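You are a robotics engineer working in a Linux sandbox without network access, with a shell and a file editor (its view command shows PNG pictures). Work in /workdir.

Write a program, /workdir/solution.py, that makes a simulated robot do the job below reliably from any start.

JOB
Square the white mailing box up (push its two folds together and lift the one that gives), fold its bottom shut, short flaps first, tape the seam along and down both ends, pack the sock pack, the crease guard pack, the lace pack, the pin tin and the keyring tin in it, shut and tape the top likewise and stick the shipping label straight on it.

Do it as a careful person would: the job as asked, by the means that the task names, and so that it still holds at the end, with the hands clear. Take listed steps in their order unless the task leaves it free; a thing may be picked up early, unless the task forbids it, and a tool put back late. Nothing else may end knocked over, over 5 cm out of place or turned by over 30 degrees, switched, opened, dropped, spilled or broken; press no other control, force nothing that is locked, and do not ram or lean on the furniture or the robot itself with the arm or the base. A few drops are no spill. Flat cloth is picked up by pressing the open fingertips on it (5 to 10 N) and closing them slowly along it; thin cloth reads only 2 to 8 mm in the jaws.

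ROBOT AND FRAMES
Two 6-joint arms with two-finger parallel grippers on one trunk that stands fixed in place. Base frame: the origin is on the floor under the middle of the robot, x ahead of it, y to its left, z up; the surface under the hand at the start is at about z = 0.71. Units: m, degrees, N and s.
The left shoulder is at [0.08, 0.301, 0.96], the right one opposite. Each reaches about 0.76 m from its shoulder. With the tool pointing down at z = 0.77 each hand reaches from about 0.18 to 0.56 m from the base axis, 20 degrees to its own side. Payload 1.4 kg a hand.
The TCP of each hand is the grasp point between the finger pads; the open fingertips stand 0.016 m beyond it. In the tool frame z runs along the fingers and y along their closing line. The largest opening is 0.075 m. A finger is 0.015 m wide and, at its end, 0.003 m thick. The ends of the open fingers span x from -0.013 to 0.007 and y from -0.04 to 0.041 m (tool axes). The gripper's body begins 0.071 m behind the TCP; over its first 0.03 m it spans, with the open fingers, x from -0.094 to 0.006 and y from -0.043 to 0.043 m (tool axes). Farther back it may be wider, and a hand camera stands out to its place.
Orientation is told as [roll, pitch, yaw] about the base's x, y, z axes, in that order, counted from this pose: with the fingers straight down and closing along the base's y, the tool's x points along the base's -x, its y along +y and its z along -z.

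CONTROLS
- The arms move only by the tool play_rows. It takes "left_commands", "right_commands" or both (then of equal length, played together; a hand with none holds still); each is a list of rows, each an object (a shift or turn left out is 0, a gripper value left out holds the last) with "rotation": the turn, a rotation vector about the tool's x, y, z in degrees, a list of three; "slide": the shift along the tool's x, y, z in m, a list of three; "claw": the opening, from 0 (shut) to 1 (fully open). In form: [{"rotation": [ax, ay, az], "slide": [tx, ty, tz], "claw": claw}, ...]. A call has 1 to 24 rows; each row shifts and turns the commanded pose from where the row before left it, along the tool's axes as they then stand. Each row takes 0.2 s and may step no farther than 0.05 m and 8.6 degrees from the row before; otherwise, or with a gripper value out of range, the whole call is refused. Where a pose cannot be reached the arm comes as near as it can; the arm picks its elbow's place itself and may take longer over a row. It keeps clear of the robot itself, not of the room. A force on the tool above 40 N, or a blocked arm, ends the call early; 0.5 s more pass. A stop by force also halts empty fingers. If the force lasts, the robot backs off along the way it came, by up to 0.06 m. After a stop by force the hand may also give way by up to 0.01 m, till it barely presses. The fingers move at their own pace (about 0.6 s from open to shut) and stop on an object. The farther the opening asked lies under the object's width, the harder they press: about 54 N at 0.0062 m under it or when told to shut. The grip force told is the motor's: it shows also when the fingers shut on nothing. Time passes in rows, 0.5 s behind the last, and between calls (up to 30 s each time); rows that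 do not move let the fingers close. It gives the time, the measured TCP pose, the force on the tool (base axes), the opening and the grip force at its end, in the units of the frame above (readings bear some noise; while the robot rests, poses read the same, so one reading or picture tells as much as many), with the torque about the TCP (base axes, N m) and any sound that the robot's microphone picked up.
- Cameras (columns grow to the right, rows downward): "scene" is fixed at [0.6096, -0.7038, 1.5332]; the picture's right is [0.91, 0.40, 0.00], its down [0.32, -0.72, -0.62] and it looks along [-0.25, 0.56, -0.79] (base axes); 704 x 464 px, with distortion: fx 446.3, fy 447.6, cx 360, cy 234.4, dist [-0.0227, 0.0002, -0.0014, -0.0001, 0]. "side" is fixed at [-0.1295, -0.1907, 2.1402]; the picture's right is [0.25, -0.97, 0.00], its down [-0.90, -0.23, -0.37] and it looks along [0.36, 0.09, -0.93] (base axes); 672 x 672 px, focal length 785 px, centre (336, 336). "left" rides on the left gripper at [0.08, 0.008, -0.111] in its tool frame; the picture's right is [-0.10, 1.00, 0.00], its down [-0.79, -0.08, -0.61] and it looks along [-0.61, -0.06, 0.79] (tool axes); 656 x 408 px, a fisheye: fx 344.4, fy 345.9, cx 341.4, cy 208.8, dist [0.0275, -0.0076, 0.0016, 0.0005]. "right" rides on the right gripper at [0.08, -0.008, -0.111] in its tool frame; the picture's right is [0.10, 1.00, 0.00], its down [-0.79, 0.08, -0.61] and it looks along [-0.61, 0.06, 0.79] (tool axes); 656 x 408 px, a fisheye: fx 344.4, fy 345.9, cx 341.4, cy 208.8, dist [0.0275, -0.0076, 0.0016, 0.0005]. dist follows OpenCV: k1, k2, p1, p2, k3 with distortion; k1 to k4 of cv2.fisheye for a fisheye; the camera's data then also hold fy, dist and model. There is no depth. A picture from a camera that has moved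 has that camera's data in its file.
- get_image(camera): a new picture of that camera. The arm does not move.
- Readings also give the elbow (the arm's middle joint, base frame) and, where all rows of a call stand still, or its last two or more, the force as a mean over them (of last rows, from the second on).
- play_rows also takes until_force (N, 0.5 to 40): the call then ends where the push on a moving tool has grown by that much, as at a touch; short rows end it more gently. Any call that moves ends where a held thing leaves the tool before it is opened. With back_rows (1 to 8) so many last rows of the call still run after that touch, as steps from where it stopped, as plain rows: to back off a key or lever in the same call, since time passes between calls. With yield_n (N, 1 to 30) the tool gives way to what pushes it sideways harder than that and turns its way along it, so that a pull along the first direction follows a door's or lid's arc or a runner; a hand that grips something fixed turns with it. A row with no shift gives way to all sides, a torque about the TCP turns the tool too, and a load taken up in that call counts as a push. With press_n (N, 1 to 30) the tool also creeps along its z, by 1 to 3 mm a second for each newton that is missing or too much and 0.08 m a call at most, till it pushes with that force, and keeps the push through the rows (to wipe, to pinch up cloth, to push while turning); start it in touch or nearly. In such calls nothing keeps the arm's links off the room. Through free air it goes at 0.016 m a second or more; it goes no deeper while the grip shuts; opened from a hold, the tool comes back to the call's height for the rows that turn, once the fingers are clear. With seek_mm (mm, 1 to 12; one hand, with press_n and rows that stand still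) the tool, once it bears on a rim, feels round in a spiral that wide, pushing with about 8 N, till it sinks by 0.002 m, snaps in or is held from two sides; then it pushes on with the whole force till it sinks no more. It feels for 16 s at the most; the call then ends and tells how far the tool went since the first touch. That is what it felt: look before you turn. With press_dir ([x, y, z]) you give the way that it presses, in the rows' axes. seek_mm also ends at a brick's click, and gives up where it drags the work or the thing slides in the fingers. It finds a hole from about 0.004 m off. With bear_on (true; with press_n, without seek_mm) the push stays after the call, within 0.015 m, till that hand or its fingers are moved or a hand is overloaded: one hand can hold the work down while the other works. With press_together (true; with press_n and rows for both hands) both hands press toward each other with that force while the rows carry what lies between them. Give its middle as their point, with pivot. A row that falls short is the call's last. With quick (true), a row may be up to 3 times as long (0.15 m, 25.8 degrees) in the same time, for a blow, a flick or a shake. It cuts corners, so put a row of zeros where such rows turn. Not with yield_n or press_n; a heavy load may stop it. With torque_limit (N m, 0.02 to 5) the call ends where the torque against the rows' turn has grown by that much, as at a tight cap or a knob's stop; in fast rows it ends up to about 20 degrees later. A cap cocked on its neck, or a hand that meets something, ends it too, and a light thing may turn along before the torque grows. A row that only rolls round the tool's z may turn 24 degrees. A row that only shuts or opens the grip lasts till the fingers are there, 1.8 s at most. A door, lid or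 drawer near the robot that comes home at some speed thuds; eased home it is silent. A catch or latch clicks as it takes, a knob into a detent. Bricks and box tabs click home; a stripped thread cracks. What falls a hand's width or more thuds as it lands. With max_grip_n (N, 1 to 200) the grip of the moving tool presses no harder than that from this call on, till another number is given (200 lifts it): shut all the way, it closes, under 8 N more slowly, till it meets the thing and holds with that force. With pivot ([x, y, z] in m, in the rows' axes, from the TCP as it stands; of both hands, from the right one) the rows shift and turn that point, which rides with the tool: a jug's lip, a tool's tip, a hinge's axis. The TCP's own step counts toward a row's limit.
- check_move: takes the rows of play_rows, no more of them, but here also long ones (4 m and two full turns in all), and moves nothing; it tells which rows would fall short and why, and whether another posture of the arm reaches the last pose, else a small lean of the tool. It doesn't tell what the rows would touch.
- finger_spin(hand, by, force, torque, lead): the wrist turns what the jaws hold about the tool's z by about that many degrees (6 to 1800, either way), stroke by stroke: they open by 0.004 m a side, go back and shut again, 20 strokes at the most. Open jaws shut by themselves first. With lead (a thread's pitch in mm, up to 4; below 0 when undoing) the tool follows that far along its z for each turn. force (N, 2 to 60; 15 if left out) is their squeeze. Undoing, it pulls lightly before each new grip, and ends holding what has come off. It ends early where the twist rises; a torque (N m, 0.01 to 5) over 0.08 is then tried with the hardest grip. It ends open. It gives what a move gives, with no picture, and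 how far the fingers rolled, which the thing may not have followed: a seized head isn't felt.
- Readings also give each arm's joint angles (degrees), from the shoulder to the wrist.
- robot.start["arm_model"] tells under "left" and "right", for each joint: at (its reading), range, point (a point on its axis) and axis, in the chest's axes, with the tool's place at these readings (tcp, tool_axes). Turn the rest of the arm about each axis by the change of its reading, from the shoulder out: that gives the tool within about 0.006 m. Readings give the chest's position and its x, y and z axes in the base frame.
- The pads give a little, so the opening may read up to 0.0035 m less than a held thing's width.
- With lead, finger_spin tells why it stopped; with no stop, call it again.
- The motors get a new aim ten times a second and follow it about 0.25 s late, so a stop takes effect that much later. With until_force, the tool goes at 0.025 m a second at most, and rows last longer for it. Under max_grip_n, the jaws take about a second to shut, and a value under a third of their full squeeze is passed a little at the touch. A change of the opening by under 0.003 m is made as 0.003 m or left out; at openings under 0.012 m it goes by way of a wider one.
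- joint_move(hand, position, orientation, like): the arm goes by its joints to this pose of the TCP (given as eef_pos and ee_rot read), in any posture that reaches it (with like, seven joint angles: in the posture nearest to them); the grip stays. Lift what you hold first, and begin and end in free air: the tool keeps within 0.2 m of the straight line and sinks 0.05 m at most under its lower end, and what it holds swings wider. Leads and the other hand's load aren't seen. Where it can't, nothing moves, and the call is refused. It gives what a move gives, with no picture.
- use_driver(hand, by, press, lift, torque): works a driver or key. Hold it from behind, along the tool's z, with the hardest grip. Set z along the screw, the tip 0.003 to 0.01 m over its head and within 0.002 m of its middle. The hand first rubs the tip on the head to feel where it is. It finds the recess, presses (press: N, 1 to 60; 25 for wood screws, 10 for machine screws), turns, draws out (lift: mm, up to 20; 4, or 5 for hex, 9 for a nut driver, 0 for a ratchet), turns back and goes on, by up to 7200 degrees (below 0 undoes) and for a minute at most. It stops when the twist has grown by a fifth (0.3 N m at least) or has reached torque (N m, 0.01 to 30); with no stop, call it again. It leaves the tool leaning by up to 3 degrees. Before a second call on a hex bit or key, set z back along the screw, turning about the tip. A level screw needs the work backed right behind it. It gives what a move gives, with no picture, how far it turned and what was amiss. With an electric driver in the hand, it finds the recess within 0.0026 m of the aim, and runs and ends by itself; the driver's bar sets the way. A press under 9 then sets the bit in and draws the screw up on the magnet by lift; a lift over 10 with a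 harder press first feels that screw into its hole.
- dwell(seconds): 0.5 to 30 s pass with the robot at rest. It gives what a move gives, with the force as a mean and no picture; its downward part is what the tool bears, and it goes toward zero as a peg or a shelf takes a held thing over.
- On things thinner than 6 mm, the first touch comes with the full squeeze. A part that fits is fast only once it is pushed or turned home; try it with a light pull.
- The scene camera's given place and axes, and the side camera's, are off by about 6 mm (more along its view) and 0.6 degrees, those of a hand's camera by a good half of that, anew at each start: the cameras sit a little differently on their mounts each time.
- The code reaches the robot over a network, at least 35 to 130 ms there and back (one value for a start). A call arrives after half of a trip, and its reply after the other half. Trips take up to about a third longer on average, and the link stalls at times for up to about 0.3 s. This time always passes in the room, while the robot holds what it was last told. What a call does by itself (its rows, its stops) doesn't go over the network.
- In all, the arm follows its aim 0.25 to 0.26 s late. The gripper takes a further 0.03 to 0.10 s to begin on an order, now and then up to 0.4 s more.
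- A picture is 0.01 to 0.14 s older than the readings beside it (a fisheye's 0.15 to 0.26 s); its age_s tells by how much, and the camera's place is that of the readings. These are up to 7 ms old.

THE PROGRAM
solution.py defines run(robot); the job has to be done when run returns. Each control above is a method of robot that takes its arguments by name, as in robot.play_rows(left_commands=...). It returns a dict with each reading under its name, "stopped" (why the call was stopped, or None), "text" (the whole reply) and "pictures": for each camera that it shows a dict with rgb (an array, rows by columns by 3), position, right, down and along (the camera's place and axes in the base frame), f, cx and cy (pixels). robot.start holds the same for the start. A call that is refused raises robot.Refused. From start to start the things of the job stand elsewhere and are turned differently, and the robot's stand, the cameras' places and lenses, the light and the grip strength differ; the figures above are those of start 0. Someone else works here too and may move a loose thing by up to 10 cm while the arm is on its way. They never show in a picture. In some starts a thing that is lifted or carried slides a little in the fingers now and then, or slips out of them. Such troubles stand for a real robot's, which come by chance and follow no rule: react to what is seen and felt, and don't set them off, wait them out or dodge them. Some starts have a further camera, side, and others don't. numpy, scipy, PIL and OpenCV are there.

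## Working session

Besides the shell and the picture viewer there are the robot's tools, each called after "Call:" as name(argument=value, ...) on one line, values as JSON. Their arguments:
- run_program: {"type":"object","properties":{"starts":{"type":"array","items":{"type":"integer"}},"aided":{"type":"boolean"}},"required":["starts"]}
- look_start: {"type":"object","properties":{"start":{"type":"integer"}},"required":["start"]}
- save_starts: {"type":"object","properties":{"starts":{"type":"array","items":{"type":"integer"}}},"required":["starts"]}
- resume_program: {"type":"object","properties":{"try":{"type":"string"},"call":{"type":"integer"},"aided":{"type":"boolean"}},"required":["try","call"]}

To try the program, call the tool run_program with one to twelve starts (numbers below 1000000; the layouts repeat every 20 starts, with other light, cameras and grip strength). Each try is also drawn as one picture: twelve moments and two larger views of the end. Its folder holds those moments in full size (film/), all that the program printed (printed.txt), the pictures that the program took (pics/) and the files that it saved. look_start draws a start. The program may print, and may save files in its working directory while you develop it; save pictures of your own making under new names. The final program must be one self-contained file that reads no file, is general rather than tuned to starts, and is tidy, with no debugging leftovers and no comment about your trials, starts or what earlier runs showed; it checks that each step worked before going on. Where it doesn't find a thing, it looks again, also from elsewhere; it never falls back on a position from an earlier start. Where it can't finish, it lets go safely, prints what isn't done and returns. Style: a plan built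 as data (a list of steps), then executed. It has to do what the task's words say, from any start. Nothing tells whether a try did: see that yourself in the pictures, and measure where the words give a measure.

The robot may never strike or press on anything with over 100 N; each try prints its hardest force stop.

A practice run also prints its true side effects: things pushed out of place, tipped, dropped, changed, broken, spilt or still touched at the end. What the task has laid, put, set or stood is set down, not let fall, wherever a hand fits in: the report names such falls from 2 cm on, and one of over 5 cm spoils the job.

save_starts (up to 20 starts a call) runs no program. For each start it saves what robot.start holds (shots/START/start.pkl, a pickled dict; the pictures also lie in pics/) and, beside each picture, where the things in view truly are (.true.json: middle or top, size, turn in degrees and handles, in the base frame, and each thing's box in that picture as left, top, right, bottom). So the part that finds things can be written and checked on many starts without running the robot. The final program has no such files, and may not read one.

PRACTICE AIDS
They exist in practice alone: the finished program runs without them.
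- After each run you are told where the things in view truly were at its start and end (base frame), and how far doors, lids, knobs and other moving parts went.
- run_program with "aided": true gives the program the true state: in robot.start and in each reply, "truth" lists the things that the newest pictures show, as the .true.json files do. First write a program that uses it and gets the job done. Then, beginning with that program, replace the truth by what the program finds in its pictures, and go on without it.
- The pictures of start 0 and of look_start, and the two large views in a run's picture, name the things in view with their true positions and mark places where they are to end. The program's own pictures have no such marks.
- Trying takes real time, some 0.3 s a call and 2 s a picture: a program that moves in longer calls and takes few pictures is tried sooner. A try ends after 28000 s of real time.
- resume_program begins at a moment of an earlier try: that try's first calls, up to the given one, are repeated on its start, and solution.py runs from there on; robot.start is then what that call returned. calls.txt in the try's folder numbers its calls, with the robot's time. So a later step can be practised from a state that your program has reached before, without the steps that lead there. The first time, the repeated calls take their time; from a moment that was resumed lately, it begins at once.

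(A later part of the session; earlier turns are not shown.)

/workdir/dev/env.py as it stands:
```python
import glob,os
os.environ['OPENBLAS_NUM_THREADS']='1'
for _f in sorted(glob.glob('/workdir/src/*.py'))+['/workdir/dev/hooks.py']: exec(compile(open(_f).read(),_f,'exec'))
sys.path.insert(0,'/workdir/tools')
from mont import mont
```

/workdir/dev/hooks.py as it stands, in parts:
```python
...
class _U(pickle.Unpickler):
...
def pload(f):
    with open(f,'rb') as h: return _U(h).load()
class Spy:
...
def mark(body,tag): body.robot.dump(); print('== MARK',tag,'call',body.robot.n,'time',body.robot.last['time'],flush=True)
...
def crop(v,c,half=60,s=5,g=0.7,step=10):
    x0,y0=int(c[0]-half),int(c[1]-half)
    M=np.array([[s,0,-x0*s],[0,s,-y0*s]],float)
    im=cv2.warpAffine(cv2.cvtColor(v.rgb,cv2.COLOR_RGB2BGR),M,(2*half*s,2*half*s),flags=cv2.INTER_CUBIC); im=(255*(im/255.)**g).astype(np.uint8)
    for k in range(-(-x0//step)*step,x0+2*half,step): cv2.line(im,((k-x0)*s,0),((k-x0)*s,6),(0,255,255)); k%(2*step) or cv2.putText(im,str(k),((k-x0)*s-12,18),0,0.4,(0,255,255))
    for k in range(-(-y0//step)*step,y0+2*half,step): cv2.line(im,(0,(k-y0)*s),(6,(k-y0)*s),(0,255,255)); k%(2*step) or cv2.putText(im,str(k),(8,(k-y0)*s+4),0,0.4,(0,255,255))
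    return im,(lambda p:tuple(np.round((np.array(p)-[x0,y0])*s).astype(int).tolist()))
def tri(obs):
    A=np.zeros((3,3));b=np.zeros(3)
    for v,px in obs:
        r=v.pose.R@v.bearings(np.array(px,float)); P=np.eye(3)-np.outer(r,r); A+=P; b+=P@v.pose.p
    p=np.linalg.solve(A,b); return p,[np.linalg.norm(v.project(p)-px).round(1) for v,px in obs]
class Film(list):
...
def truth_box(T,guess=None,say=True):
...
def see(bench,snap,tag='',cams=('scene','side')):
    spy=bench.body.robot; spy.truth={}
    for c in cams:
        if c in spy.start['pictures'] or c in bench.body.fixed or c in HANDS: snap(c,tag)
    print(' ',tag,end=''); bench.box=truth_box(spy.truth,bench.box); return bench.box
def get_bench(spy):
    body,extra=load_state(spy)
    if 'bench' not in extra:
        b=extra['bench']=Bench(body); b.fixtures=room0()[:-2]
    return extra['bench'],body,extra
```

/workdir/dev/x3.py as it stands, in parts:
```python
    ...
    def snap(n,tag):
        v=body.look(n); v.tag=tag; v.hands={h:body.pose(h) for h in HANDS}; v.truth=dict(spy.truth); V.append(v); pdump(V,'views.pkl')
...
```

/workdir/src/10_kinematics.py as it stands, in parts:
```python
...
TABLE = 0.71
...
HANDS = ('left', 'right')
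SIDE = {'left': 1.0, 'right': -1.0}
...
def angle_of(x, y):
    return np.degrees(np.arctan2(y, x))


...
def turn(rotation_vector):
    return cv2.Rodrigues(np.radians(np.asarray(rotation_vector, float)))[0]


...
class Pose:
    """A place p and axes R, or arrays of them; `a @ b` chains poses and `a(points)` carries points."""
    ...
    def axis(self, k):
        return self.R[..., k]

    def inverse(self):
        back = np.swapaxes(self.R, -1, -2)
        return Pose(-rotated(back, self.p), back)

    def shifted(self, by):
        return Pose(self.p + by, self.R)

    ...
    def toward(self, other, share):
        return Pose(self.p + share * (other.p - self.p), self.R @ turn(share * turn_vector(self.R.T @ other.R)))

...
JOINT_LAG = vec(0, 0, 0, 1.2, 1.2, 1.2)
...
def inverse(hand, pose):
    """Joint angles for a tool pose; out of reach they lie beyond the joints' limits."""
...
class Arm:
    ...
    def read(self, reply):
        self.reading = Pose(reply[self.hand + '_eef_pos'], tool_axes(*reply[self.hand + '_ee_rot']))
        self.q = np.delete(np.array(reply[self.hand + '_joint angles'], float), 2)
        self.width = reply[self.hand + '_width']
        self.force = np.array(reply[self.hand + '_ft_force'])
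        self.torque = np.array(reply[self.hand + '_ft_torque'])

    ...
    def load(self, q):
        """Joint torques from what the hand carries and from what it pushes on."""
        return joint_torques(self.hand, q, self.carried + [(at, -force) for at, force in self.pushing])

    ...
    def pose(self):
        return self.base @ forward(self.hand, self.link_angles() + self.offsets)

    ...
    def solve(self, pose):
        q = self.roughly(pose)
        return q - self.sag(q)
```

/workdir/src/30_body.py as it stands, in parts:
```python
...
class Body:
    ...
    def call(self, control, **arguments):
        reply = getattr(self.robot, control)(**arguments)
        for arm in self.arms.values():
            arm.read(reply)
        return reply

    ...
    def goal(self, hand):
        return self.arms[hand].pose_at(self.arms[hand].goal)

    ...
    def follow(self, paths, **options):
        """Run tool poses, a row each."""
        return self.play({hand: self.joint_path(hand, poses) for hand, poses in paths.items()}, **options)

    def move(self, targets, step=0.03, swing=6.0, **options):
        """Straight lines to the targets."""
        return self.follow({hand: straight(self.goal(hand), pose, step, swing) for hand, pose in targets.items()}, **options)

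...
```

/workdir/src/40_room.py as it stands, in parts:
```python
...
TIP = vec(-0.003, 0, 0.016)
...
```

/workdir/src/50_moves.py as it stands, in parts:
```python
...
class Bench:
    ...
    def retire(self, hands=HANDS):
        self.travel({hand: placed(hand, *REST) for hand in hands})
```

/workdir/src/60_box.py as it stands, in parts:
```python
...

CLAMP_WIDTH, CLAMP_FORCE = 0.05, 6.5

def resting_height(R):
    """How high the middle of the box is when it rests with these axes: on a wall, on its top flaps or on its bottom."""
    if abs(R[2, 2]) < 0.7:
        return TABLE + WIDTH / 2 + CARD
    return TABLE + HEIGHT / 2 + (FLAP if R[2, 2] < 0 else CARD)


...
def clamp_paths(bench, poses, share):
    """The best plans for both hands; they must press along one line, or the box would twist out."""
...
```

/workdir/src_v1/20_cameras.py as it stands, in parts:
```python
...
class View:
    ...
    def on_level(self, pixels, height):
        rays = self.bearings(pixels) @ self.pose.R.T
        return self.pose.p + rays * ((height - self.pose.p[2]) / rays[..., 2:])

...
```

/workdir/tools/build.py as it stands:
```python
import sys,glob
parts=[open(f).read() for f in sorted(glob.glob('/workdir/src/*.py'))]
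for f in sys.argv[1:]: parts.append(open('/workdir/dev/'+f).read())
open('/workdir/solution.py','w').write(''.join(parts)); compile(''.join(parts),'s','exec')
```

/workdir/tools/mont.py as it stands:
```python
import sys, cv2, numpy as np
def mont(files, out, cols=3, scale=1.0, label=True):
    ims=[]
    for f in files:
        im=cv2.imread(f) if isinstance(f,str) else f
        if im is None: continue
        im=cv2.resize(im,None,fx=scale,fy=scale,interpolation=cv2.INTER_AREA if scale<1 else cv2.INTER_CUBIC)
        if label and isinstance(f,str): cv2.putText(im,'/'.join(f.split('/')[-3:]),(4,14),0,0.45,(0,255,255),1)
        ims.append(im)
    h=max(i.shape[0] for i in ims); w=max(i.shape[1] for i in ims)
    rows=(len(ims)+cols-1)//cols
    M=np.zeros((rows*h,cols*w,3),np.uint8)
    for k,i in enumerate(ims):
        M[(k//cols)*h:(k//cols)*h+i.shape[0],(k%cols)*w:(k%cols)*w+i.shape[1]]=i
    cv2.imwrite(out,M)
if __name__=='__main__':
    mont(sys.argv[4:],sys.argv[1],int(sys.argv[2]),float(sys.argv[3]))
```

View /workdir/view/a.png

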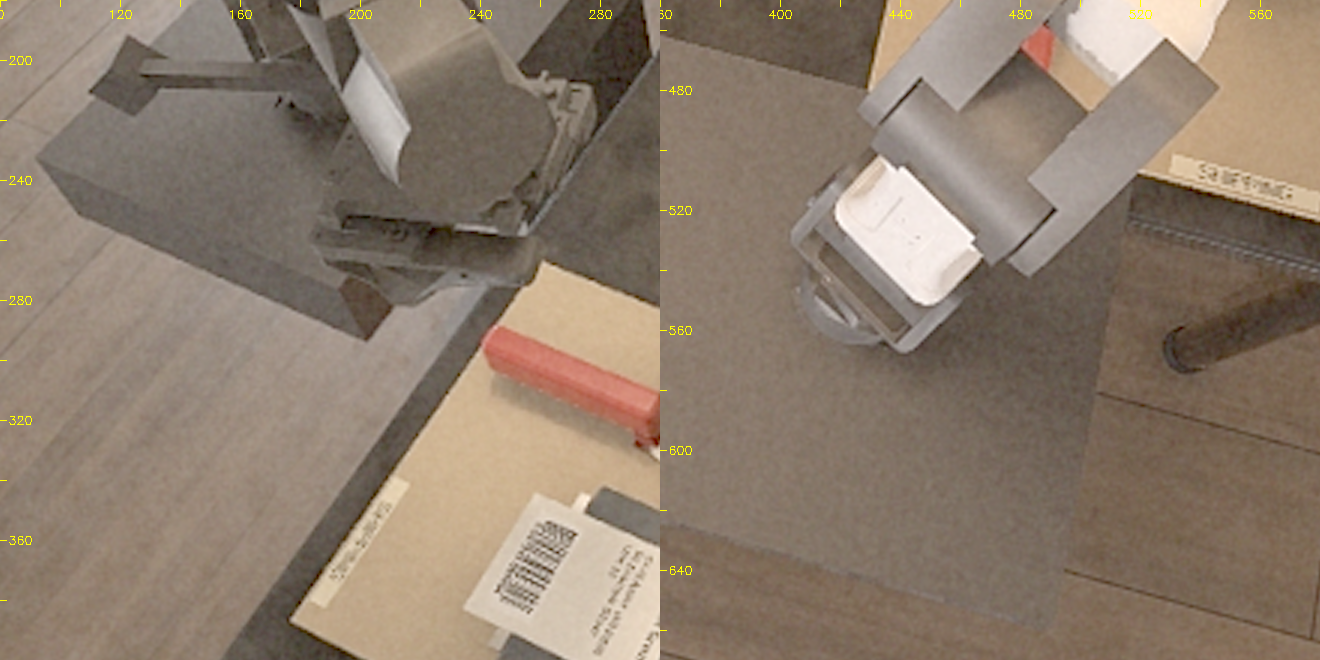

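```bash
cd /workdir; cat > dev/b3.py <<'E'
exec(open('/workdir/dev/env.py').read())
V=pload('/workdir/runs/021_start0/views.pkl'); sc,sd=V[-2],V[-1]
p,e=tri([(sc,(92.5,232.5)),(sd,(487.5,658.5))]); print(p,e)
for z in (p[2],0.86,0.88,0.9):
    print(z,sd.on_level(np.array([(360,462.5),(428,479),(487.5,658.5),(517,512),(360,624)]),z)[:,:2].round(3).tolist(), sc.on_level(np.array([(92.5,232.5),(192,277)]),z)[:,:2].round(3).tolist())
for z in (0.80,0.82,0.84,0.86): print(z, sc.on_level(np.array([(106,250.5),(202,293)]),z)[:,:2].round(3).tolist())
# check on known things
print('tan corner',sc.on_level(np.array([(176,387),(260,267)]),0.716), sd.on_level(np.array([(580,523.)]),0.716))
E
python3 dev/b3.py
```

```text
[-0.088 -0.42   0.849] [np.float64(1.7), np.float64(2.2)]
0.8491542101029952 [[0.157, -0.158], [0.159, -0.273], [-0.087, -0.418], [0.142, -0.424], [-0.088, -0.218]] [[-0.09, -0.423], [0.154, -0.427]]
0.86 [[0.155, -0.158], [0.156, -0.272], [-0.087, -0.416], [0.14, -0.422], [-0.088, -0.218]] [[-0.079, -0.427], [0.161, -0.432]]
0.88 [[0.15, -0.158], [0.152, -0.271], [-0.088, -0.412], [0.136, -0.418], [-0.089, -0.217]] [[-0.059, -0.436], [0.174, -0.44]]
0.9 [[0.146, -0.159], [0.147, -0.27], [-0.089, -0.409], [0.132, -0.415], [-0.089, -0.217]] [[-0.038, -0.444], [0.187, -0.448]]
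0.8 [[-0.08, -0.427], [0.16, -0.429]]
0.82 [[-0.061, -0.435], [0.172, -0.436]]
0.84 [[-0.043, -0.442], [0.185, -0.444]]
0.86 [[-0.024, -0.45], [0.197, -0.451]]
tan corner [[ 0.185 -0.583  0.716]
 [ 0.186 -0.291  0.716]] [[ 0.179 -0.56   0.716]]
```

```bash
cd /workdir; python3 - <<'E'
exec(open('/workdir/dev/env.py').read())
V=pload('runs/021_start0/views.pkl'); ims=[]
for v in V[2:5]:
    im,f=crop(v,(365,170),half=110,s=2,g=0.55,step=1000); ims.append(im)
    print({k[4:]:(t['centre'],t.get('now')) for k,t in v.truth.items() if 'wall' in k or k=='box'})
mont(ims,'/workdir/view/a.png',3,1.0)
E
```

```text
{'': ([0.33, 0.016, 0.712], None), 'right wall': ([0.329, -0.106, 0.8], 89.7), 'left wall': ([0.331, 0.138, 0.799], 89.7), 'back wall': ([0.33, 0.016, 0.886], 90.3)}
{'': ([0.321, 0.035, 0.712], None), 'left wall': ([0.321, 0.146, 0.798], 82.5), 'right wall': ([0.322, -0.098, 0.798], 82.5), 'back wall': ([0.321, 0.013, 0.884], 97.5)}
{'': ([0.321, 0.035, 0.712], None), 'back wall': ([0.321, 0.013, 0.884], 97.5), 'left wall': ([0.321, 0.146, 0.798], 82.5), 'right wall': ([0.322, -0.098, 0.798], 82.5)}
```

View /workdir/view/a.png

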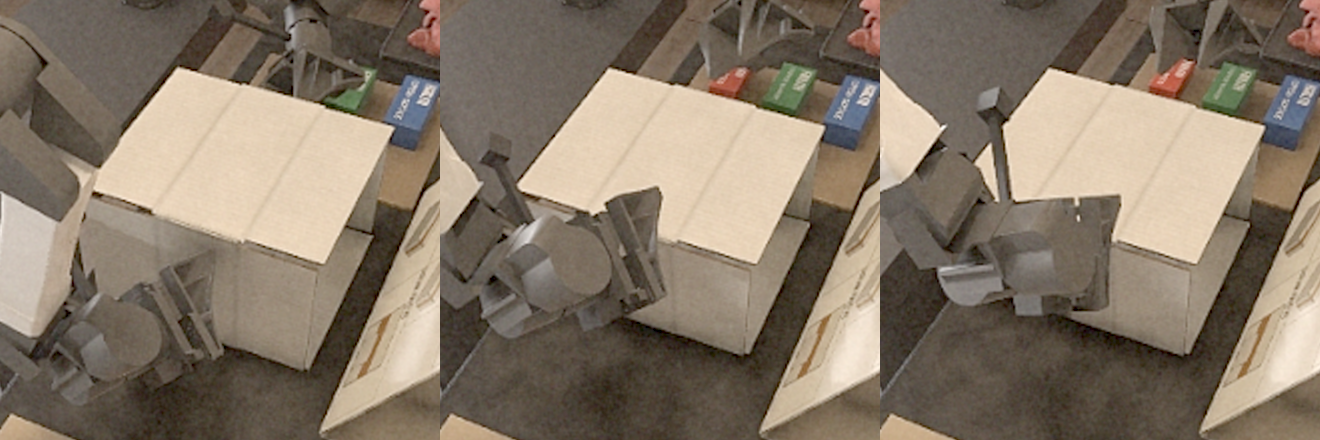

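```bash
cd /workdir
cat > dev/x9.py <<'E'
def run(robot):
    spy=Spy(robot); bench,body,extra=get_bench(spy); snap=Film(body); L,R=body.arms['left'],body.arms['right']
    G={h:body.goal(h) for h in HANDS}
    def st(tag):
        spy.truth={}; snap('scene'); b=truth_box(spy.truth,say=False)
        print(tag,*['%s e%s F%s'%(h[0],((body.pose(h).p-body.goal(h).p)*1000).round(1),body.arms[h].force) for h in HANDS],b.pose.p,b.pose.R[:,0].round(2),b.corner)
    for dz in (0.018,0.036,0.054,0.072,0.09):
        body.move({h:G[h].shifted(dz*Z) for h in HANDS},step=0.009); st(' dz %.3f'%dz); print('      ',L.q,R.q)
E
python3 tools/build.py hooks.py x9.py
```

```text
(no output)
```

Call:
resume_program(try="021_start0", call=121, aided=true)

```text
start 0: the program ran to its end; ended at 200 s after 10 calls; force stops 0; side effects: prize carton right is still touched; prize carton left is still touched; picture: runs/023_start0/film.png
truly, at the start (base frame, m): white mailing box middle [0.335, 0.035, 0.712], turned -90.0 degrees; sock pack middle [0.445, 0.37, 0.735], turned -90.0 degrees; white mailing box inside top [0.29, 0.035, 0.798], turned -90.0 degrees; crease guard pack middle [0.35, 0.375, 0.733], turned -90.0 degrees; lace pack middle [0.26, 0.38, 0.729], turned -90.0 degrees; pin tin middle [0.405, 0.25, 0.729], turned -90.0 degrees; keyring tin middle [0.29, 0.255, 0.727], turned -90.0 degrees; shipping label middle [0.37, -0.512, 0.791], turned -90.0 degrees; prize board middle [0.35, 0.325, 0.713], turned -90.0 degrees; white mailing box back bottom flap middle [0.241, -0.135, 0.722], turned to 0.0 degrees (shut 90.0, open 0.0); white mailing box front bottom flap middle [0.241, 0.035, 0.712], turned to 0.0 degrees (shut 90.0, open 0.0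); white mailing box left bottom flap middle [0.245, 0.07, 0.719], turned to 0.0 degrees (shut 90.0, open 0.0); white mailing box back wall middle [0.335, -0.135, 0.722], turned to 178.0 degrees (shut 90.0, open 0.0); white mailing box left wall middle [0.335, 0.07, 0.719], turned to 2.0 degrees (shut 90.0, open 0.0); white mailing box right bottom flap middle [0.245, -0.17, 0.715], turned to -0.0 degrees (shut 90.0, open 0.0); white mailing box right wall middle [0.335, -0.17, 0.715], turned to 2.0 degrees (shut 90.0, open 0.0)
truly, at the end (base frame, m): white mailing box middle [0.335, 0.017, 0.801], turned -90.0 degrees; sock pack middle [0.445, 0.37, 0.735], turned -90.0 degrees; white mailing box inside top [0.29, 0.02, 0.887], turned -90.0 degrees; crease guard pack middle [0.35, 0.375, 0.733], turned -90.0 degrees; lace pack middle [0.26, 0.38, 0.729], turned -90.0 degrees; pin tin middle [0.405, 0.25, 0.729], turned -90.0 degrees; keyring tin middle [0.29, 0.255, 0.727], turned -90.0 degrees; shipping label middle [0.37, -0.512, 0.791], turned -90.0 degrees; white mailing box right wall middle [0.335, -0.106, 0.892], turned to 87.3 degrees (shut 90.0, open 0.0); white mailing box left wall middle [0.333, 0.138, 0.884], turned to 87.3 degrees (shut 90.0, open 0.0); white mailing box right bottom flap middle [0.245, -0.106, 0.891], turned to -0.0 degrees (shut 90.0, open 0.0); white mailing box left bottom flap middle [0.243, 0.137, 0.883], turned to -0.0 degrees (shut 90.0, open 0.0); white mailing box right top flap middle [0.425, -0.105, 0.893], turned to -0.0 degrees (shut 90.0, open 0.0); white mailing box left top flap middle [0.423, 0.138, 0.885], turned to 0.5 degrees (shut 90.0, open 0.0); white mailing box back wall middle [0.333, 0.015, 0.975], turned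 to 92.7 degrees (shut 90.0, open 0.0); white mailing box back bottom flap middle [0.239, 0.014, 0.973], turned to 0.0 degrees (shut 90.0, open 0.0)
truly, parts that move: white mailing box back bottom flap turns from 90 (shut) to 0 (open) degrees: 0 at the start, 0 to 0 on the way, 0 at the end; white mailing box front bottom flap turns from 90 (shut) to 0 (open) degrees: 0 at the start, 0 to 0 on the way, 0 at the end; white mailing box left bottom flap turns from 90 (shut) to 0 (open) degrees: 0 at the start, 0 to 0 on the way, -0 at the end; white mailing box back wall turns from 90 (shut) to 0 (open) degrees: 178 at the start, 90.3 to 178 on the way, 92.7 at the end; white mailing box left wall turns from 90 (shut) to 0 (open) degrees: 2 at the start, 2 to 89.7 on the way, 87.3 at the end; white mailing box right bottom flap turns from 90 (shut) to 0 (open) degrees: -0 at the start, -0 to -0 on the way, -0 at the end; white mailing box right wall turns from 90 (shut) to 0 (open) degrees: 2 at the start, 2 to 89.7 on the way, 87.3 at the end; white mailing box right top flap turns from 90 (shut) to 0 (open) degrees: -0 at the start, -0 to -0 on the way, -0 at the end
== RESUMED 121
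 dz 0.018 l e[-3.6  0.  -3.1] F[ 1.5  5.5 -4.9] r e[-2.1 -0.2  1.1] F[ 0.  -4.8 -3.6] [0.332 0.016 0.817] [-0.    1.   -0.02] 91.4
       [ -5.9  30.4 157.1 -53.8  24.5  83.7] [  1.   35.5 155.  -65.2  24.3  90.3]
 dz 0.036 l e[-4.3 -0.  -2.9] F[ 1.7  5.6 -3.4] r e[-2.3 -0.2  1.6] F[ 1.1 -4.7 -2.7] [0.332 0.016 0.835] [-0.01  1.   -0.02] 91.6
       [ -5.9  23.8 157.6 -47.7  24.5  83.7] [  1.   29.  155.7 -59.3  24.3  90.2]
 dz 0.054 l e[-4.6 -0.1 -2.5] F[ 0.4  5.4 -3. ] r e[-1.9 -0.6 -0.5] F[ 2.7 -5.7 -2.7] [0.331 0.016 0.852] [-0.    1.   -0.01] 91.1
       [ -5.9  17.3 157.6 -41.4  24.5  83.7] [  0.9  23.7 156.  -54.6  24.3  90.4]
 dz 0.072 l e[-2.2 -0.2 -0.6] F[-0.5  4.2 -3.5] r e[-2.4 -0.6 -0.2] F[-0.9 -4.5 -3.8] [0.333 0.016 0.869] [ 0.01  1.   -0.02] 91.5
       [ -5.8  11.1 156.4 -34.4  24.5  83.8] [  0.9  17.6 156.  -48.8  24.3  90.4]
 dz 0.090 l e[-2.6 -0.3 -0.9] F[-0.6  4.6 -3. ] r e[ 0.4 -0.5  2.5] F[-0.8 -4.5 -1.9] [0.334 0.016 0.888] [-0.    1.   -0.03] 92.7
       [ -5.8   5.7 155.5 -28.3  24.4  83.8] [  0.9  11.5 154.7 -41.8  24.3  90.4]
```

```bash
cd /workdir; cat > dev/b4.py <<'E'
exec(open('/workdir/dev/env.py').read())
import io
def state(call_time):
    for f in sorted(glob.glob('/workdir/state/*.log'))[::-1]:
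        with open(f,'rb') as h:
            while True:
                try: p,t,n,b=pickle.load(h)
                except Exception: break
                if abs(t-call_time)<0.06: return _U(io.BytesIO(b)).load()
body,extra=state(193.6); bench=extra['bench']; start=bench.box.pose; centre=(0.335,0)
along = start.axis(0) * np.sign(start.axis(0)[1])
axes = turn(90 * along) @ start.R
goal = Pose((*centre[:2], resting_height(axes)), axes)
high = TABLE + 0.178
share = np.r_[0, 0, 0, np.linspace(0, 1, 13)[1:-1], 1, 1, 1]
heights = np.r_[np.linspace(start.p[2], high - 0.02, 3), high - 0.02 * np.abs(1 - 2 * share[3:-3]) ** 3, np.linspace(high - 0.02, goal.p[2], 3)]
steps = [start.toward(goal, s) for s in share]
poses = Pose([(*p.p[:2], z) for p, z in zip(steps, heights)], np.array([p.R for p in steps]))
paths = clamp_paths(bench, poses, share)
for k in range(0,7): print(k,*[x for h in HANDS for x in (paths[h][k](TIP),paths[h][k].R[:,1].round(2),body.arms[h].solve(paths[h][k]).round())])
E
python3 dev/b4.py
```

```text
   clamp left [ -30.326   -4.502  -32.18  -144.447    0.04     0.011] 0.912930179790625
   clamp right [-25.463 -14.845 -29.733  36.93    0.04    0.011] 0.9178158223545658
   clamp right [-20.466 -16.303 -30.466  40.231   0.015   0.006] 0.9797892100067519
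   clamp left [ -43.66     1.4    -23.936 -132.834    0.015    0.006] 0.7319727316977109
0 [0.342 0.145 0.838] [-0.58  0.   -0.81] [ -6.  36. 156. -60.  25.  84.] [ 0.341 -0.112  0.838] [ 0.6 -0.   0.8] [  1.  42. 153. -70.  25.  90.]
1 [0.342 0.145 0.873] [-0.58  0.   -0.81] [ -6.  24. 157. -49.  25.  84.] [ 0.341 -0.112  0.873] [ 0.6 -0.   0.8] [  1.  30. 155. -60.  25.  90.]
2 [0.342 0.145 0.908] [-0.58  0.   -0.81] [ -6.  12. 156. -36.  25.  84.] [ 0.341 -0.112  0.908] [ 0.6 -0.   0.8] [  1.  18. 155. -49.  25.  90.]
3 [0.348 0.144 0.915] [-0.68  0.   -0.73] [ -5.   8. 152. -21.  27.  85.] [ 0.347 -0.114  0.915] [ 0.7  -0.    0.71] [  1.  10. 153. -31.  30.  91.]
4 [0.353 0.142 0.918] [-0.77  0.   -0.64] [ -4.   6. 147.  -8.  29.  85.] [ 0.352 -0.116  0.918] [ 0.79 -0.    0.62] [  2.   5. 150. -16.  34.  91.]
5 [0.358 0.141 0.918] [-0.85  0.   -0.53] [ -4.   7. 142.   3.  31.  86.] [ 0.357 -0.118  0.918] [ 0.86 -0.    0.51] [  2.   4. 144.  -2.  37.  92.]
6 [0.362 0.14  0.916] [-0.91  0.   -0.41] [ -3.   9. 137.  13.  32.  87.] [ 0.361 -0.119  0.916] [ 0.92 -0.    0.39] [  3.   5. 139.  10.  39.  93.]
```

```bash
cd /workdir; cat > dev/x9.py <<'E'
def run(robot):
    spy=Spy(robot); bench,body,extra=get_bench(spy); snap=Film(body); L,R=body.arms['left'],body.arms['right']
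    def st(tag):
        spy.truth={}; snap('scene'); b=truth_box(spy.truth,say=False)
        print(tag,*['%s e%s F%s'%(h[0],((body.pose(h).p-body.goal(h).p)*1000).round(0),body.arms[h].force) for h in HANDS],b.pose.p,b.pose.R[:,0].round(2),'%.0f'%angle_of(b.pose.R[0,2],-b.pose.R[2,2]),b.corner)
        return b
    start=bench.box.pose; centre=(0.335,0)
    along = start.axis(0) * np.sign(start.axis(0)[1])
    axes = turn(90 * along) @ start.R
    goal = Pose((*centre[:2], resting_height(axes)), axes)
    high = TABLE + 0.178
    share = np.r_[0, 0, 0, np.linspace(0, 1, 13)[1:-1], 1, 1, 1]
    heights = np.r_[np.linspace(start.p[2], high - 0.02, 3), high - 0.02 * np.abs(1 - 2 * share[3:-3]) ** 3, np.linspace(high - 0.02, goal.p[2], 3)]
    steps = [start.toward(goal, s) for s in share]
    poses = Pose([(*p.p[:2], z) for p, z in zip(steps, heights)], np.array([p.R for p in steps]))
    paths = clamp_paths(bench, poses, share)
    for k in range(1,17):
        body.follow({hand: [paths[hand][k - 1].toward(paths[hand][k], s / 4) for s in (1, 2, 3, 4)] for hand in HANDS}); b=st(k)
        if abs(b.pose.p[2]-heights[k])>0.02: break
E
python3 tools/build.py hooks.py x9.py
```

```text
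(no output)
```

Call:
resume_program(try="021_start0", call=121, aided=true)

```text
start 0: the program ran to its end; ended at 199 s after 4 calls; force stops 0; side effects: prize carton right is still touched; prize carton left is still touched; picture: runs/024_start0/film.png
truly, at the start (base frame, m): white mailing box middle [0.335, 0.035, 0.712], turned -90.0 degrees; sock pack middle [0.445, 0.37, 0.735], turned -90.0 degrees; white mailing box inside top [0.29, 0.035, 0.798], turned -90.0 degrees; crease guard pack middle [0.35, 0.375, 0.733], turned -90.0 degrees; lace pack middle [0.26, 0.38, 0.729], turned -90.0 degrees; pin tin middle [0.405, 0.25, 0.729], turned -90.0 degrees; keyring tin middle [0.29, 0.255, 0.727], turned -90.0 degrees; shipping label middle [0.37, -0.512, 0.791], turned -90.0 degrees; prize board middle [0.35, 0.325, 0.713], turned -90.0 degrees; white mailing box back bottom flap middle [0.241, -0.135, 0.722], turned to 0.0 degrees (shut 90.0, open 0.0); white mailing box front bottom flap middle [0.241, 0.035, 0.712], turned to 0.0 degrees (shut 90.0, open 0.0); white mailing box left bottom flap middle [0.245, 0.07, 0.719], turned to 0.0 degrees (shut 90.0, open 0.0); white mailing box back wall middle [0.335, -0.135, 0.722], turned to 178.0 degrees (shut 90.0, open 0.0); white mailing box left wall middle [0.335, 0.07, 0.719], turned to 2.0 degrees (shut 90.0, open 0.0); white mailing box right bottom flap middle [0.245, -0.17, 0.715], turned to -0.0 degrees (shut 90.0, open 0.0); white mailing box right wall middle [0.335, -0.17, 0.715], turned to 2.0 degrees (shut 90.0, open 0.0)
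truly, at the end (base frame, m): white mailing box middle [0.329, 0.019, 0.755], turned -90.0 degrees; sock pack middle [0.445, 0.37, 0.735], turned -90.0 degrees; crease guard pack middle [0.35, 0.375, 0.733], turned -90.0 degrees; lace pack middle [0.26, 0.38, 0.729], turned -90.0 degrees; pin tin middle [0.405, 0.25, 0.729], turned -90.0 degrees; keyring tin middle [0.29, 0.255, 0.727], turned -90.0 degrees; shipping label middle [0.37, -0.512, 0.791], turned -90.0 degrees; white mailing box right wall middle [0.329, -0.102, 0.869], turned to 75.4 degrees (shut 90.0, open 0.0); white mailing box left wall middle [0.327, 0.136, 0.815], turned to 75.4 degrees (shut 90.0, open 0.0); white mailing box right bottom flap middle [0.239, -0.103, 0.868], turned to -0.0 degrees (shut 90.0, open 0.0); white mailing box right top flap middle [0.419, -0.101, 0.87], turned to -0.0 degrees (shut 90.0, open 0.0); white mailing box left top flap middle [0.417, 0.136, 0.816], turned to 0.5 degrees (shut 90.0, open 0.0); white mailing box left bottom flap middle [0.237, 0.135, 0.814], turned to -0.0 degrees (shut 90.0, open 0.0); white mailing box back wall middle [0.327, 0.015, 0.929], turned to 104.6 degrees (shut 90.0, open 0.0); white mailing box back top flap middle [0.421, 0.016, 0.93], turned to 0.0 degrees (shut 90.0, open 0.0); white mailing box back bottom flap middle [0.233, 0.014, 0.928], turned to 0.0 degrees (shut 90.0, open 0.0)
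truly, parts that move: white mailing box back bottom flap turns from 90 (shut) to 0 (open) degrees: 0 at the start, 0 to 0 on the way, 0 at the end; white mailing box front bottom flap turns from 90 (shut) to 0 (open) degrees: 0 at the start, 0 to 0 on the way, 0 at the end; white mailing box left bottom flap turns from 90 (shut) to 0 (open) degrees: 0 at the start, 0 to 0 on the way, -0 at the end; white mailing box back wall turns from 90 (shut) to 0 (open) degrees: 178 at the start, 90.3 to 178 on the way, 104.6 at the end; white mailing box left wall turns from 90 (shut) to 0 (open) degrees: 2 at the start, 2 to 89.7 on the way, 75.4 at the end; white mailing box right bottom flap turns from 90 (shut) to 0 (open) degrees: -0 at the start, -0 to -0 on the way, -0 at the end; white mailing box right wall turns from 90 (shut) to 0 (open) degrees: 2 at the start, 2 to 89.7 on the way, 75.4 at the end; white mailing box right top flap turns from 90 (shut) to 0 (open) degrees: -0 at the start, -0 to -0 on the way, -0 at the end
== RESUMED 121
   clamp left [ -30.326   -4.502  -32.18  -144.447    0.04     0.011] 0.912930179790625
   clamp right [-25.463 -14.845 -29.733  36.93    0.04    0.011] 0.9178158223545658
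   clamp right [-20.466 -16.303 -30.466  40.231   0.015   0.006] 0.9797892100067519
   clamp left [ -43.66     1.4    -23.936 -132.834    0.015    0.006] 0.7319727316977109
1 l e[-6. -2. -3.] F[ 1.6  4.2 -4.5] r e[-2. -0.  1.] F[ 1.2 -3.6 -2.6] [0.331 0.016 0.822] [-0.02  0.99 -0.11] -2 97.8
2 l e[-7. -4. -2.] F[-0.4  3.7 -4.1] r e[-5.  2.  2.] F[ 0.5 -3.1 -2.4] [0.328 0.017 0.842] [-0.01  0.97 -0.23] -1 104.6
```

```bash
cd /workdir; sed -i 's/CLAMP_WIDTH, CLAMP_FORCE = 0.05, 6.5/CLAMP_WIDTH, CLAMP_FORCE = 0.05, 14.0/' src/60_box.py; python3 - <<'E'
s=open('/workdir/dev/x9.py').read()
s=s.replace("    for k in range(1,17):","    for h,a in body.arms.items(): a.pushing=[(TIP,-SIDE[h]*14*Y+0.55*Z)]\n    body.move({h:body.goal(h) for h in HANDS},rest=2)\n    for k in range(1,17):")
s+='''    else:
        for arm in body.arms.values(): arm.pushing = []
        body.move({h: body.goal(h) for h in HANDS},rest=1)
        body.move({h: paths[h][-1].shifted(0.025*SIDE[h]*Y) for h in HANDS}, step=0.006); see(bench,snap,'free'); bench.retire(); see(bench,snap,'end'); mark(body,'end')
'''
open('/workdir/dev/x9.py','w').write(s)
E
python3 tools/build.py hooks.py x9.py
```

```text
(no output)
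```

Call:
resume_program(try="021_start0", call=121, aided=true)

```text
start 0: the program ran to its end; ended at 202 s after 7 calls; force stops 0; side effects: none; picture: runs/025_start0/film.png
truly, at the start (base frame, m): white mailing box middle [0.335, 0.035, 0.712], turned -90.0 degrees; sock pack middle [0.445, 0.37, 0.735], turned -90.0 degrees; white mailing box inside top [0.29, 0.035, 0.798], turned -90.0 degrees; crease guard pack middle [0.35, 0.375, 0.733], turned -90.0 degrees; lace pack middle [0.26, 0.38, 0.729], turned -90.0 degrees; pin tin middle [0.405, 0.25, 0.729], turned -90.0 degrees; keyring tin middle [0.29, 0.255, 0.727], turned -90.0 degrees; shipping label middle [0.37, -0.512, 0.791], turned -90.0 degrees; prize board middle [0.35, 0.325, 0.713], turned -90.0 degrees; white mailing box back bottom flap middle [0.241, -0.135, 0.722], turned to 0.0 degrees (shut 90.0, open 0.0); white mailing box front bottom flap middle [0.241, 0.035, 0.712], turned to 0.0 degrees (shut 90.0, open 0.0); white mailing box left bottom flap middle [0.245, 0.07, 0.719], turned to 0.0 degrees (shut 90.0, open 0.0); white mailing box back wall middle [0.335, -0.135, 0.722], turned to 178.0 degrees (shut 90.0, open 0.0); white mailing box left wall middle [0.335, 0.07, 0.719], turned to 2.0 degrees (shut 90.0, open 0.0); white mailing box right bottom flap middle [0.245, -0.17, 0.715], turned to -0.0 degrees (shut 90.0, open 0.0); white mailing box right wall middle [0.335, -0.17, 0.715], turned to 2.0 degrees (shut 90.0, open 0.0)
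truly, at the end (base frame, m): white mailing box middle [0.309, 0.056, 0.712], turned -88.0 degrees; sock pack middle [0.445, 0.37, 0.735], turned -90.0 degrees; crease guard pack middle [0.35, 0.375, 0.733], turned -90.0 degrees; lace pack middle [0.26, 0.38, 0.729], turned -90.0 degrees; pin tin middle [0.405, 0.25, 0.729], turned -90.0 degrees; keyring tin middle [0.29, 0.255, 0.727], turned -90.0 degrees; shipping label middle [0.37, -0.512, 0.791], turned -90.0 degrees; white mailing box back wall middle [0.309, 0.023, 0.882], turned to 101.0 degrees (shut 90.0, open 0.0); white mailing box left wall middle [0.305, 0.161, 0.798], turned to 79.0 degrees (shut 90.0, open 0.0); white mailing box right wall middle [0.313, -0.082, 0.797], turned to 79.0 degrees (shut 90.0, open 0.0); white mailing box back top flap middle [0.403, 0.026, 0.882], turned to 0.2 degrees (shut 90.0, open 0.0); white mailing box left top flap middle [0.395, 0.164, 0.797], turned to 0.5 degrees (shut 90.0, open 0.0); white mailing box right top flap middle [0.403, -0.079, 0.797], turned to -0.0 degrees (shut 90.0, open 0.0); white mailing box back bottom flap middle [0.216, 0.021, 0.882], turned to 0.1 degrees (shut 90.0, open 0.0); white mailing box left bottom flap middle [0.215, 0.159, 0.798], turned to -0.0 degrees (shut 90.0, open 0.0); white mailing box right bottom flap middle [0.223, -0.085, 0.797], turned to -0.0 degrees (shut 90.0, open 0.0)
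truly, parts that move: white mailing box back bottom flap turns from 90 (shut) to 0 (open) degrees: 0 at the start, 0 to 0.1 on the way, 0.1 at the end; white mailing box front bottom flap turns from 90 (shut) to 0 (open) degrees: 0 at the start, 0 to 0 on the way, 0 at the end; white mailing box left bottom flap turns from 90 (shut) to 0 (open) degrees: 0 at the start, 0 to 0 on the way, -0 at the end; white mailing box back wall turns from 90 (shut) to 0 (open) degrees: 178 at the start, 90.3 to 178 on the way, 101 at the end; white mailing box left wall turns from 90 (shut) to 0 (open) degrees: 2 at the start, 2 to 89.7 on the way, 79 at the end; white mailing box right bottom flap turns from 90 (shut) to 0 (open) degrees: -0 at the start, -0 to -0 on the way, -0 at the end; white mailing box right wall turns from 90 (shut) to 0 (open) degrees: 2 at the start, 2 to 89.7 on the way, 79 at the end; white mailing box right top flap turns from 90 (shut) to 0 (open) degrees: -0 at the start, -0 to -0 on the way, -0 at the end
== RESUMED 121
   clamp left [ -30.326   -4.502  -32.18  -144.447    0.04     0.011] 0.912930179790625
   clamp right [-25.463 -14.845 -29.733  36.93    0.04    0.011] 0.9178158223545658
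   clamp right [-20.466 -16.303 -30.466  40.231   0.015   0.006] 0.9797892100067519
   clamp left [ -43.66     1.4    -23.936 -132.834    0.015    0.006] 0.7319727316977109
1 l e[-4. -1. -1.] F[ 0.2 11.  -3.6] r e[-2. -0.  2.] F[  0.7 -12.4  -3.5] [0.332 0.016 0.835] [-0.    1.   -0.01] -1 90.9
2 l e[-13.  -6.  -4.] F[-1.7  7.9 -5.8] r e[-1.  2.  5.] F[ 0.  -8.5 -1. ] [0.326 0.018 0.852] [-0.06  0.98 -0.2 ] -1 105.4
3 l e[-17. -14.   7.] F[ 0.1  0.5 -2.2] r e[-17.  15.  14.] F[-0.5  0.  -2.6] [0.309 0.04  0.797] [-0.03  1.    0.  ] -0 101.0
```

```bash
cd /workdir; cat > dev/x9.py <<'E'
def run(robot):
    spy=Spy(robot); bench,body,extra=get_bench(spy); snap=Film(body); L,R=body.arms['left'],body.arms['right']
    G={h:body.goal(h) for h in HANDS}
    def st(tag):
        spy.truth={}; snap('scene'); b=truth_box(spy.truth,say=False)
        rel=[(b.pose.inverse()(body.pose(h)(TIP))*1000).round(0) for h in HANDS]
        print(tag,*rel,'u',b.pose.R[:,0].round(2),'rot %.0f'%angle_of(b.pose.R[0,2],-b.pose.R[2,2]),b.corner,'Fy',L.force[1],R.force[1],'z %.3f'%b.pose.p[2])
    for h,a in body.arms.items(): a.pushing=[(TIP,-SIDE[h]*12*Y+0.55*Z)]
    body.move(G,rest=2); st('clamp')
    lag=JOINT_LAG.copy(); JOINT_LAG[:]=0
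    up=lambda dl,dr,step:body.move({'left':G['left'].shifted(dl*Z),'right':G['right'].shifted(dr*Z)},step=step)
    up(0.07,0.07,0.0035); st('slow up'); body.call('dwell',seconds=5); st('dwell')
    up(0.03,0.03,0.0035); st('slow down')
    for d in (0.01,0.02,0.035): up(0.03+d,0.03,0.003); st('left +%.3f'%d)
    up(0.03,0.03,0.003); st('back')
    up(0.07,0.07,0.009); st('fast up'); up(0.02,0.02,0.009); st('fast down')
    JOINT_LAG[:]=lag
    up(0.07,0.07,0.009); st('lead up'); up(0.02,0.02,0.009); st('lead down')
E
python3 tools/build.py hooks.py x9.py
```

```text
(no output)
```

Call:
resume_program(try="021_start0", call=121, aided=true)

```text
start 0: the program ran to its end; ended at 224 s after 24 calls; force stops 0; side effects: prize carton right is still touched; prize carton left is still touched; picture: runs/026_start0/film.png
truly, at the start (base frame, m): white mailing box middle [0.335, 0.035, 0.712], turned -90.0 degrees; sock pack middle [0.445, 0.37, 0.735], turned -90.0 degrees; white mailing box inside top [0.29, 0.035, 0.798], turned -90.0 degrees; crease guard pack middle [0.35, 0.375, 0.733], turned -90.0 degrees; lace pack middle [0.26, 0.38, 0.729], turned -90.0 degrees; pin tin middle [0.405, 0.25, 0.729], turned -90.0 degrees; keyring tin middle [0.29, 0.255, 0.727], turned -90.0 degrees; shipping label middle [0.37, -0.512, 0.791], turned -90.0 degrees; prize board middle [0.35, 0.325, 0.713], turned -90.0 degrees; white mailing box back bottom flap middle [0.241, -0.135, 0.722], turned to 0.0 degrees (shut 90.0, open 0.0); white mailing box front bottom flap middle [0.241, 0.035, 0.712], turned to 0.0 degrees (shut 90.0, open 0.0); white mailing box left bottom flap middle [0.245, 0.07, 0.719], turned to 0.0 degrees (shut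 90.0, open 0.0); white mailing box back wall middle [0.335, -0.135, 0.722], turned to 178.0 degrees (shut 90.0, open 0.0); white mailing box left wall middle [0.335, 0.07, 0.719], turned to 2.0 degrees (shut 90.0, open 0.0); white mailing box right bottom flap middle [0.245, -0.17, 0.715], turned to -0.0 degrees (shut 90.0, open 0.0); white mailing box right wall middle [0.335, -0.17, 0.715], turned to 2.0 degrees (shut 90.0, open 0.0)
truly, at the end (base frame, m): white mailing box middle [0.333, 0.019, 0.735], turned -87.0 degrees; sock pack middle [0.445, 0.37, 0.735], turned -90.0 degrees; crease guard pack middle [0.35, 0.375, 0.733], turned -90.0 degrees; lace pack middle [0.26, 0.38, 0.729], turned -90.0 degrees; pin tin middle [0.405, 0.25, 0.729], turned -90.0 degrees; keyring tin middle [0.29, 0.255, 0.727], turned -90.0 degrees; shipping label middle [0.37, -0.512, 0.791], turned -90.0 degrees; white mailing box left wall middle [0.326, 0.138, 0.821], turned to 87.3 degrees (shut 90.0, open 0.0); white mailing box right wall middle [0.338, -0.106, 0.822], turned to 87.3 degrees (shut 90.0, open 0.0); white mailing box left bottom flap middle [0.236, 0.133, 0.82], turned to -0.0 degrees (shut 90.0, open 0.0); white mailing box right bottom flap middle [0.248, -0.11, 0.821], turned to -0.0 degrees (shut 90.0, open 0.0); white mailing box right top flap middle [0.427, -0.102, 0.823], turned to -0.0 degrees (shut 90.0, open 0.0); white mailing box left top flap middle [0.416, 0.141, 0.822], turned to 0.5 degrees (shut 90.0, open 0.0); white mailing box back wall middle [0.331, 0.013, 0.908], turned to 92.7 degrees (shut 90.0, open 0.0); white mailing box back bottom flap middle [0.237, 0.008, 0.907], turned to 0.0 degrees (shut 90.0, open 0.0); white mailing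 box back top flap middle [0.425, 0.017, 0.909], turned to 0.0 degrees (shut 90.0, open 0.0)
truly, parts that move: white mailing box back bottom flap turns from 90 (shut) to 0 (open) degrees: 0 at the start, 0 to 0 on the way, 0 at the end; white mailing box front bottom flap turns from 90 (shut) to 0 (open) degrees: 0 at the start, 0 to 0 on the way, 0 at the end; white mailing box left bottom flap turns from 90 (shut) to 0 (open) degrees: 0 at the start, 0 to 0 on the way, -0 at the end; white mailing box back wall turns from 90 (shut) to 0 (open) degrees: 178 at the start, 82.7 to 178 on the way, 92.7 at the end; white mailing box left wall turns from 90 (shut) to 0 (open) degrees: 2 at the start, 2 to 97.3 on the way, 87.3 at the end; white mailing box right bottom flap turns from 90 (shut) to 0 (open) degrees: -0 at the start, -0 to -0 on the way, -0 at the end; white mailing box right wall turns from 90 (shut) to 0 (open) degrees: 2 at the start, 2 to 97.3 on the way, 87.3 at the end; white mailing box right top flap turns from 90 (shut) to 0 (open) degrees: -0 at the start, -0 to -0 on the way, -0 at the end
== RESUMED 121
clamp [128.  37.   7.] [-128.   39.    7.] u [ 0.  1. -0.] rot 0 90.3 Fy 11.0 -11.6 z 0.799
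slow up [128.  38.   7.] [-128.   39.    7.] u [ 0.    1.   -0.01] rot -0 90.6 Fy 9.2 -10.5 z 0.869
dwell [128.  39.   7.] [-128.   39.    7.] u [ 0.    1.   -0.01] rot -0 90.6 Fy 10.6 -10.9 z 0.870
slow down [128.  38.   6.] [-128.   39.    6.] u [-0.01  1.   -0.01] rot -0 91.2 Fy 11.8 -12.9 z 0.829
left +0.010 [129.  38.   7.] [-127.   39.    6.] u [-0.01  1.    0.02] rot -1 89.6 Fy 11.0 -11.7 z 0.835
left +0.020 [130.  38.   7.] [-126.   39.    7.] u [-0.02  1.    0.07] rot -1 87.0 Fy 10.2 -10.5 z 0.841
left +0.035 [133.  37.   7.] [-123.   39.    6.] u [-0.03  0.99  0.15] rot -1 82.7 Fy 8.0 -9.3 z 0.850
back [127.  38.   7.] [-128.   39.    7.] u [-0.04  1.    0.02] rot -1 90.7 Fy 14.4 -14.2 z 0.831
fast up [127.  39.   7.] [-129.   39.    7.] u [-0.03  1.   -0.  ] rot -2 91.8 Fy 9.7 -12.7 z 0.872
fast down [126.  38.   7.] [-130.   39.    6.] u [-0.06  1.    0.01] rot -0 92.2 Fy 10.7 -12.0 z 0.820
lead up [127.  38.   7.] [-129.   39.    7.] u [-0.03  1.    0.  ] rot -1 91.6 Fy 10.2 -11.3 z 0.870
lead down [126.  38.   7.] [-129.   38.    6.] u [-0.05  1.   -0.01] rot -1 92.7 Fy 13.5 -13.6 z 0.821
```

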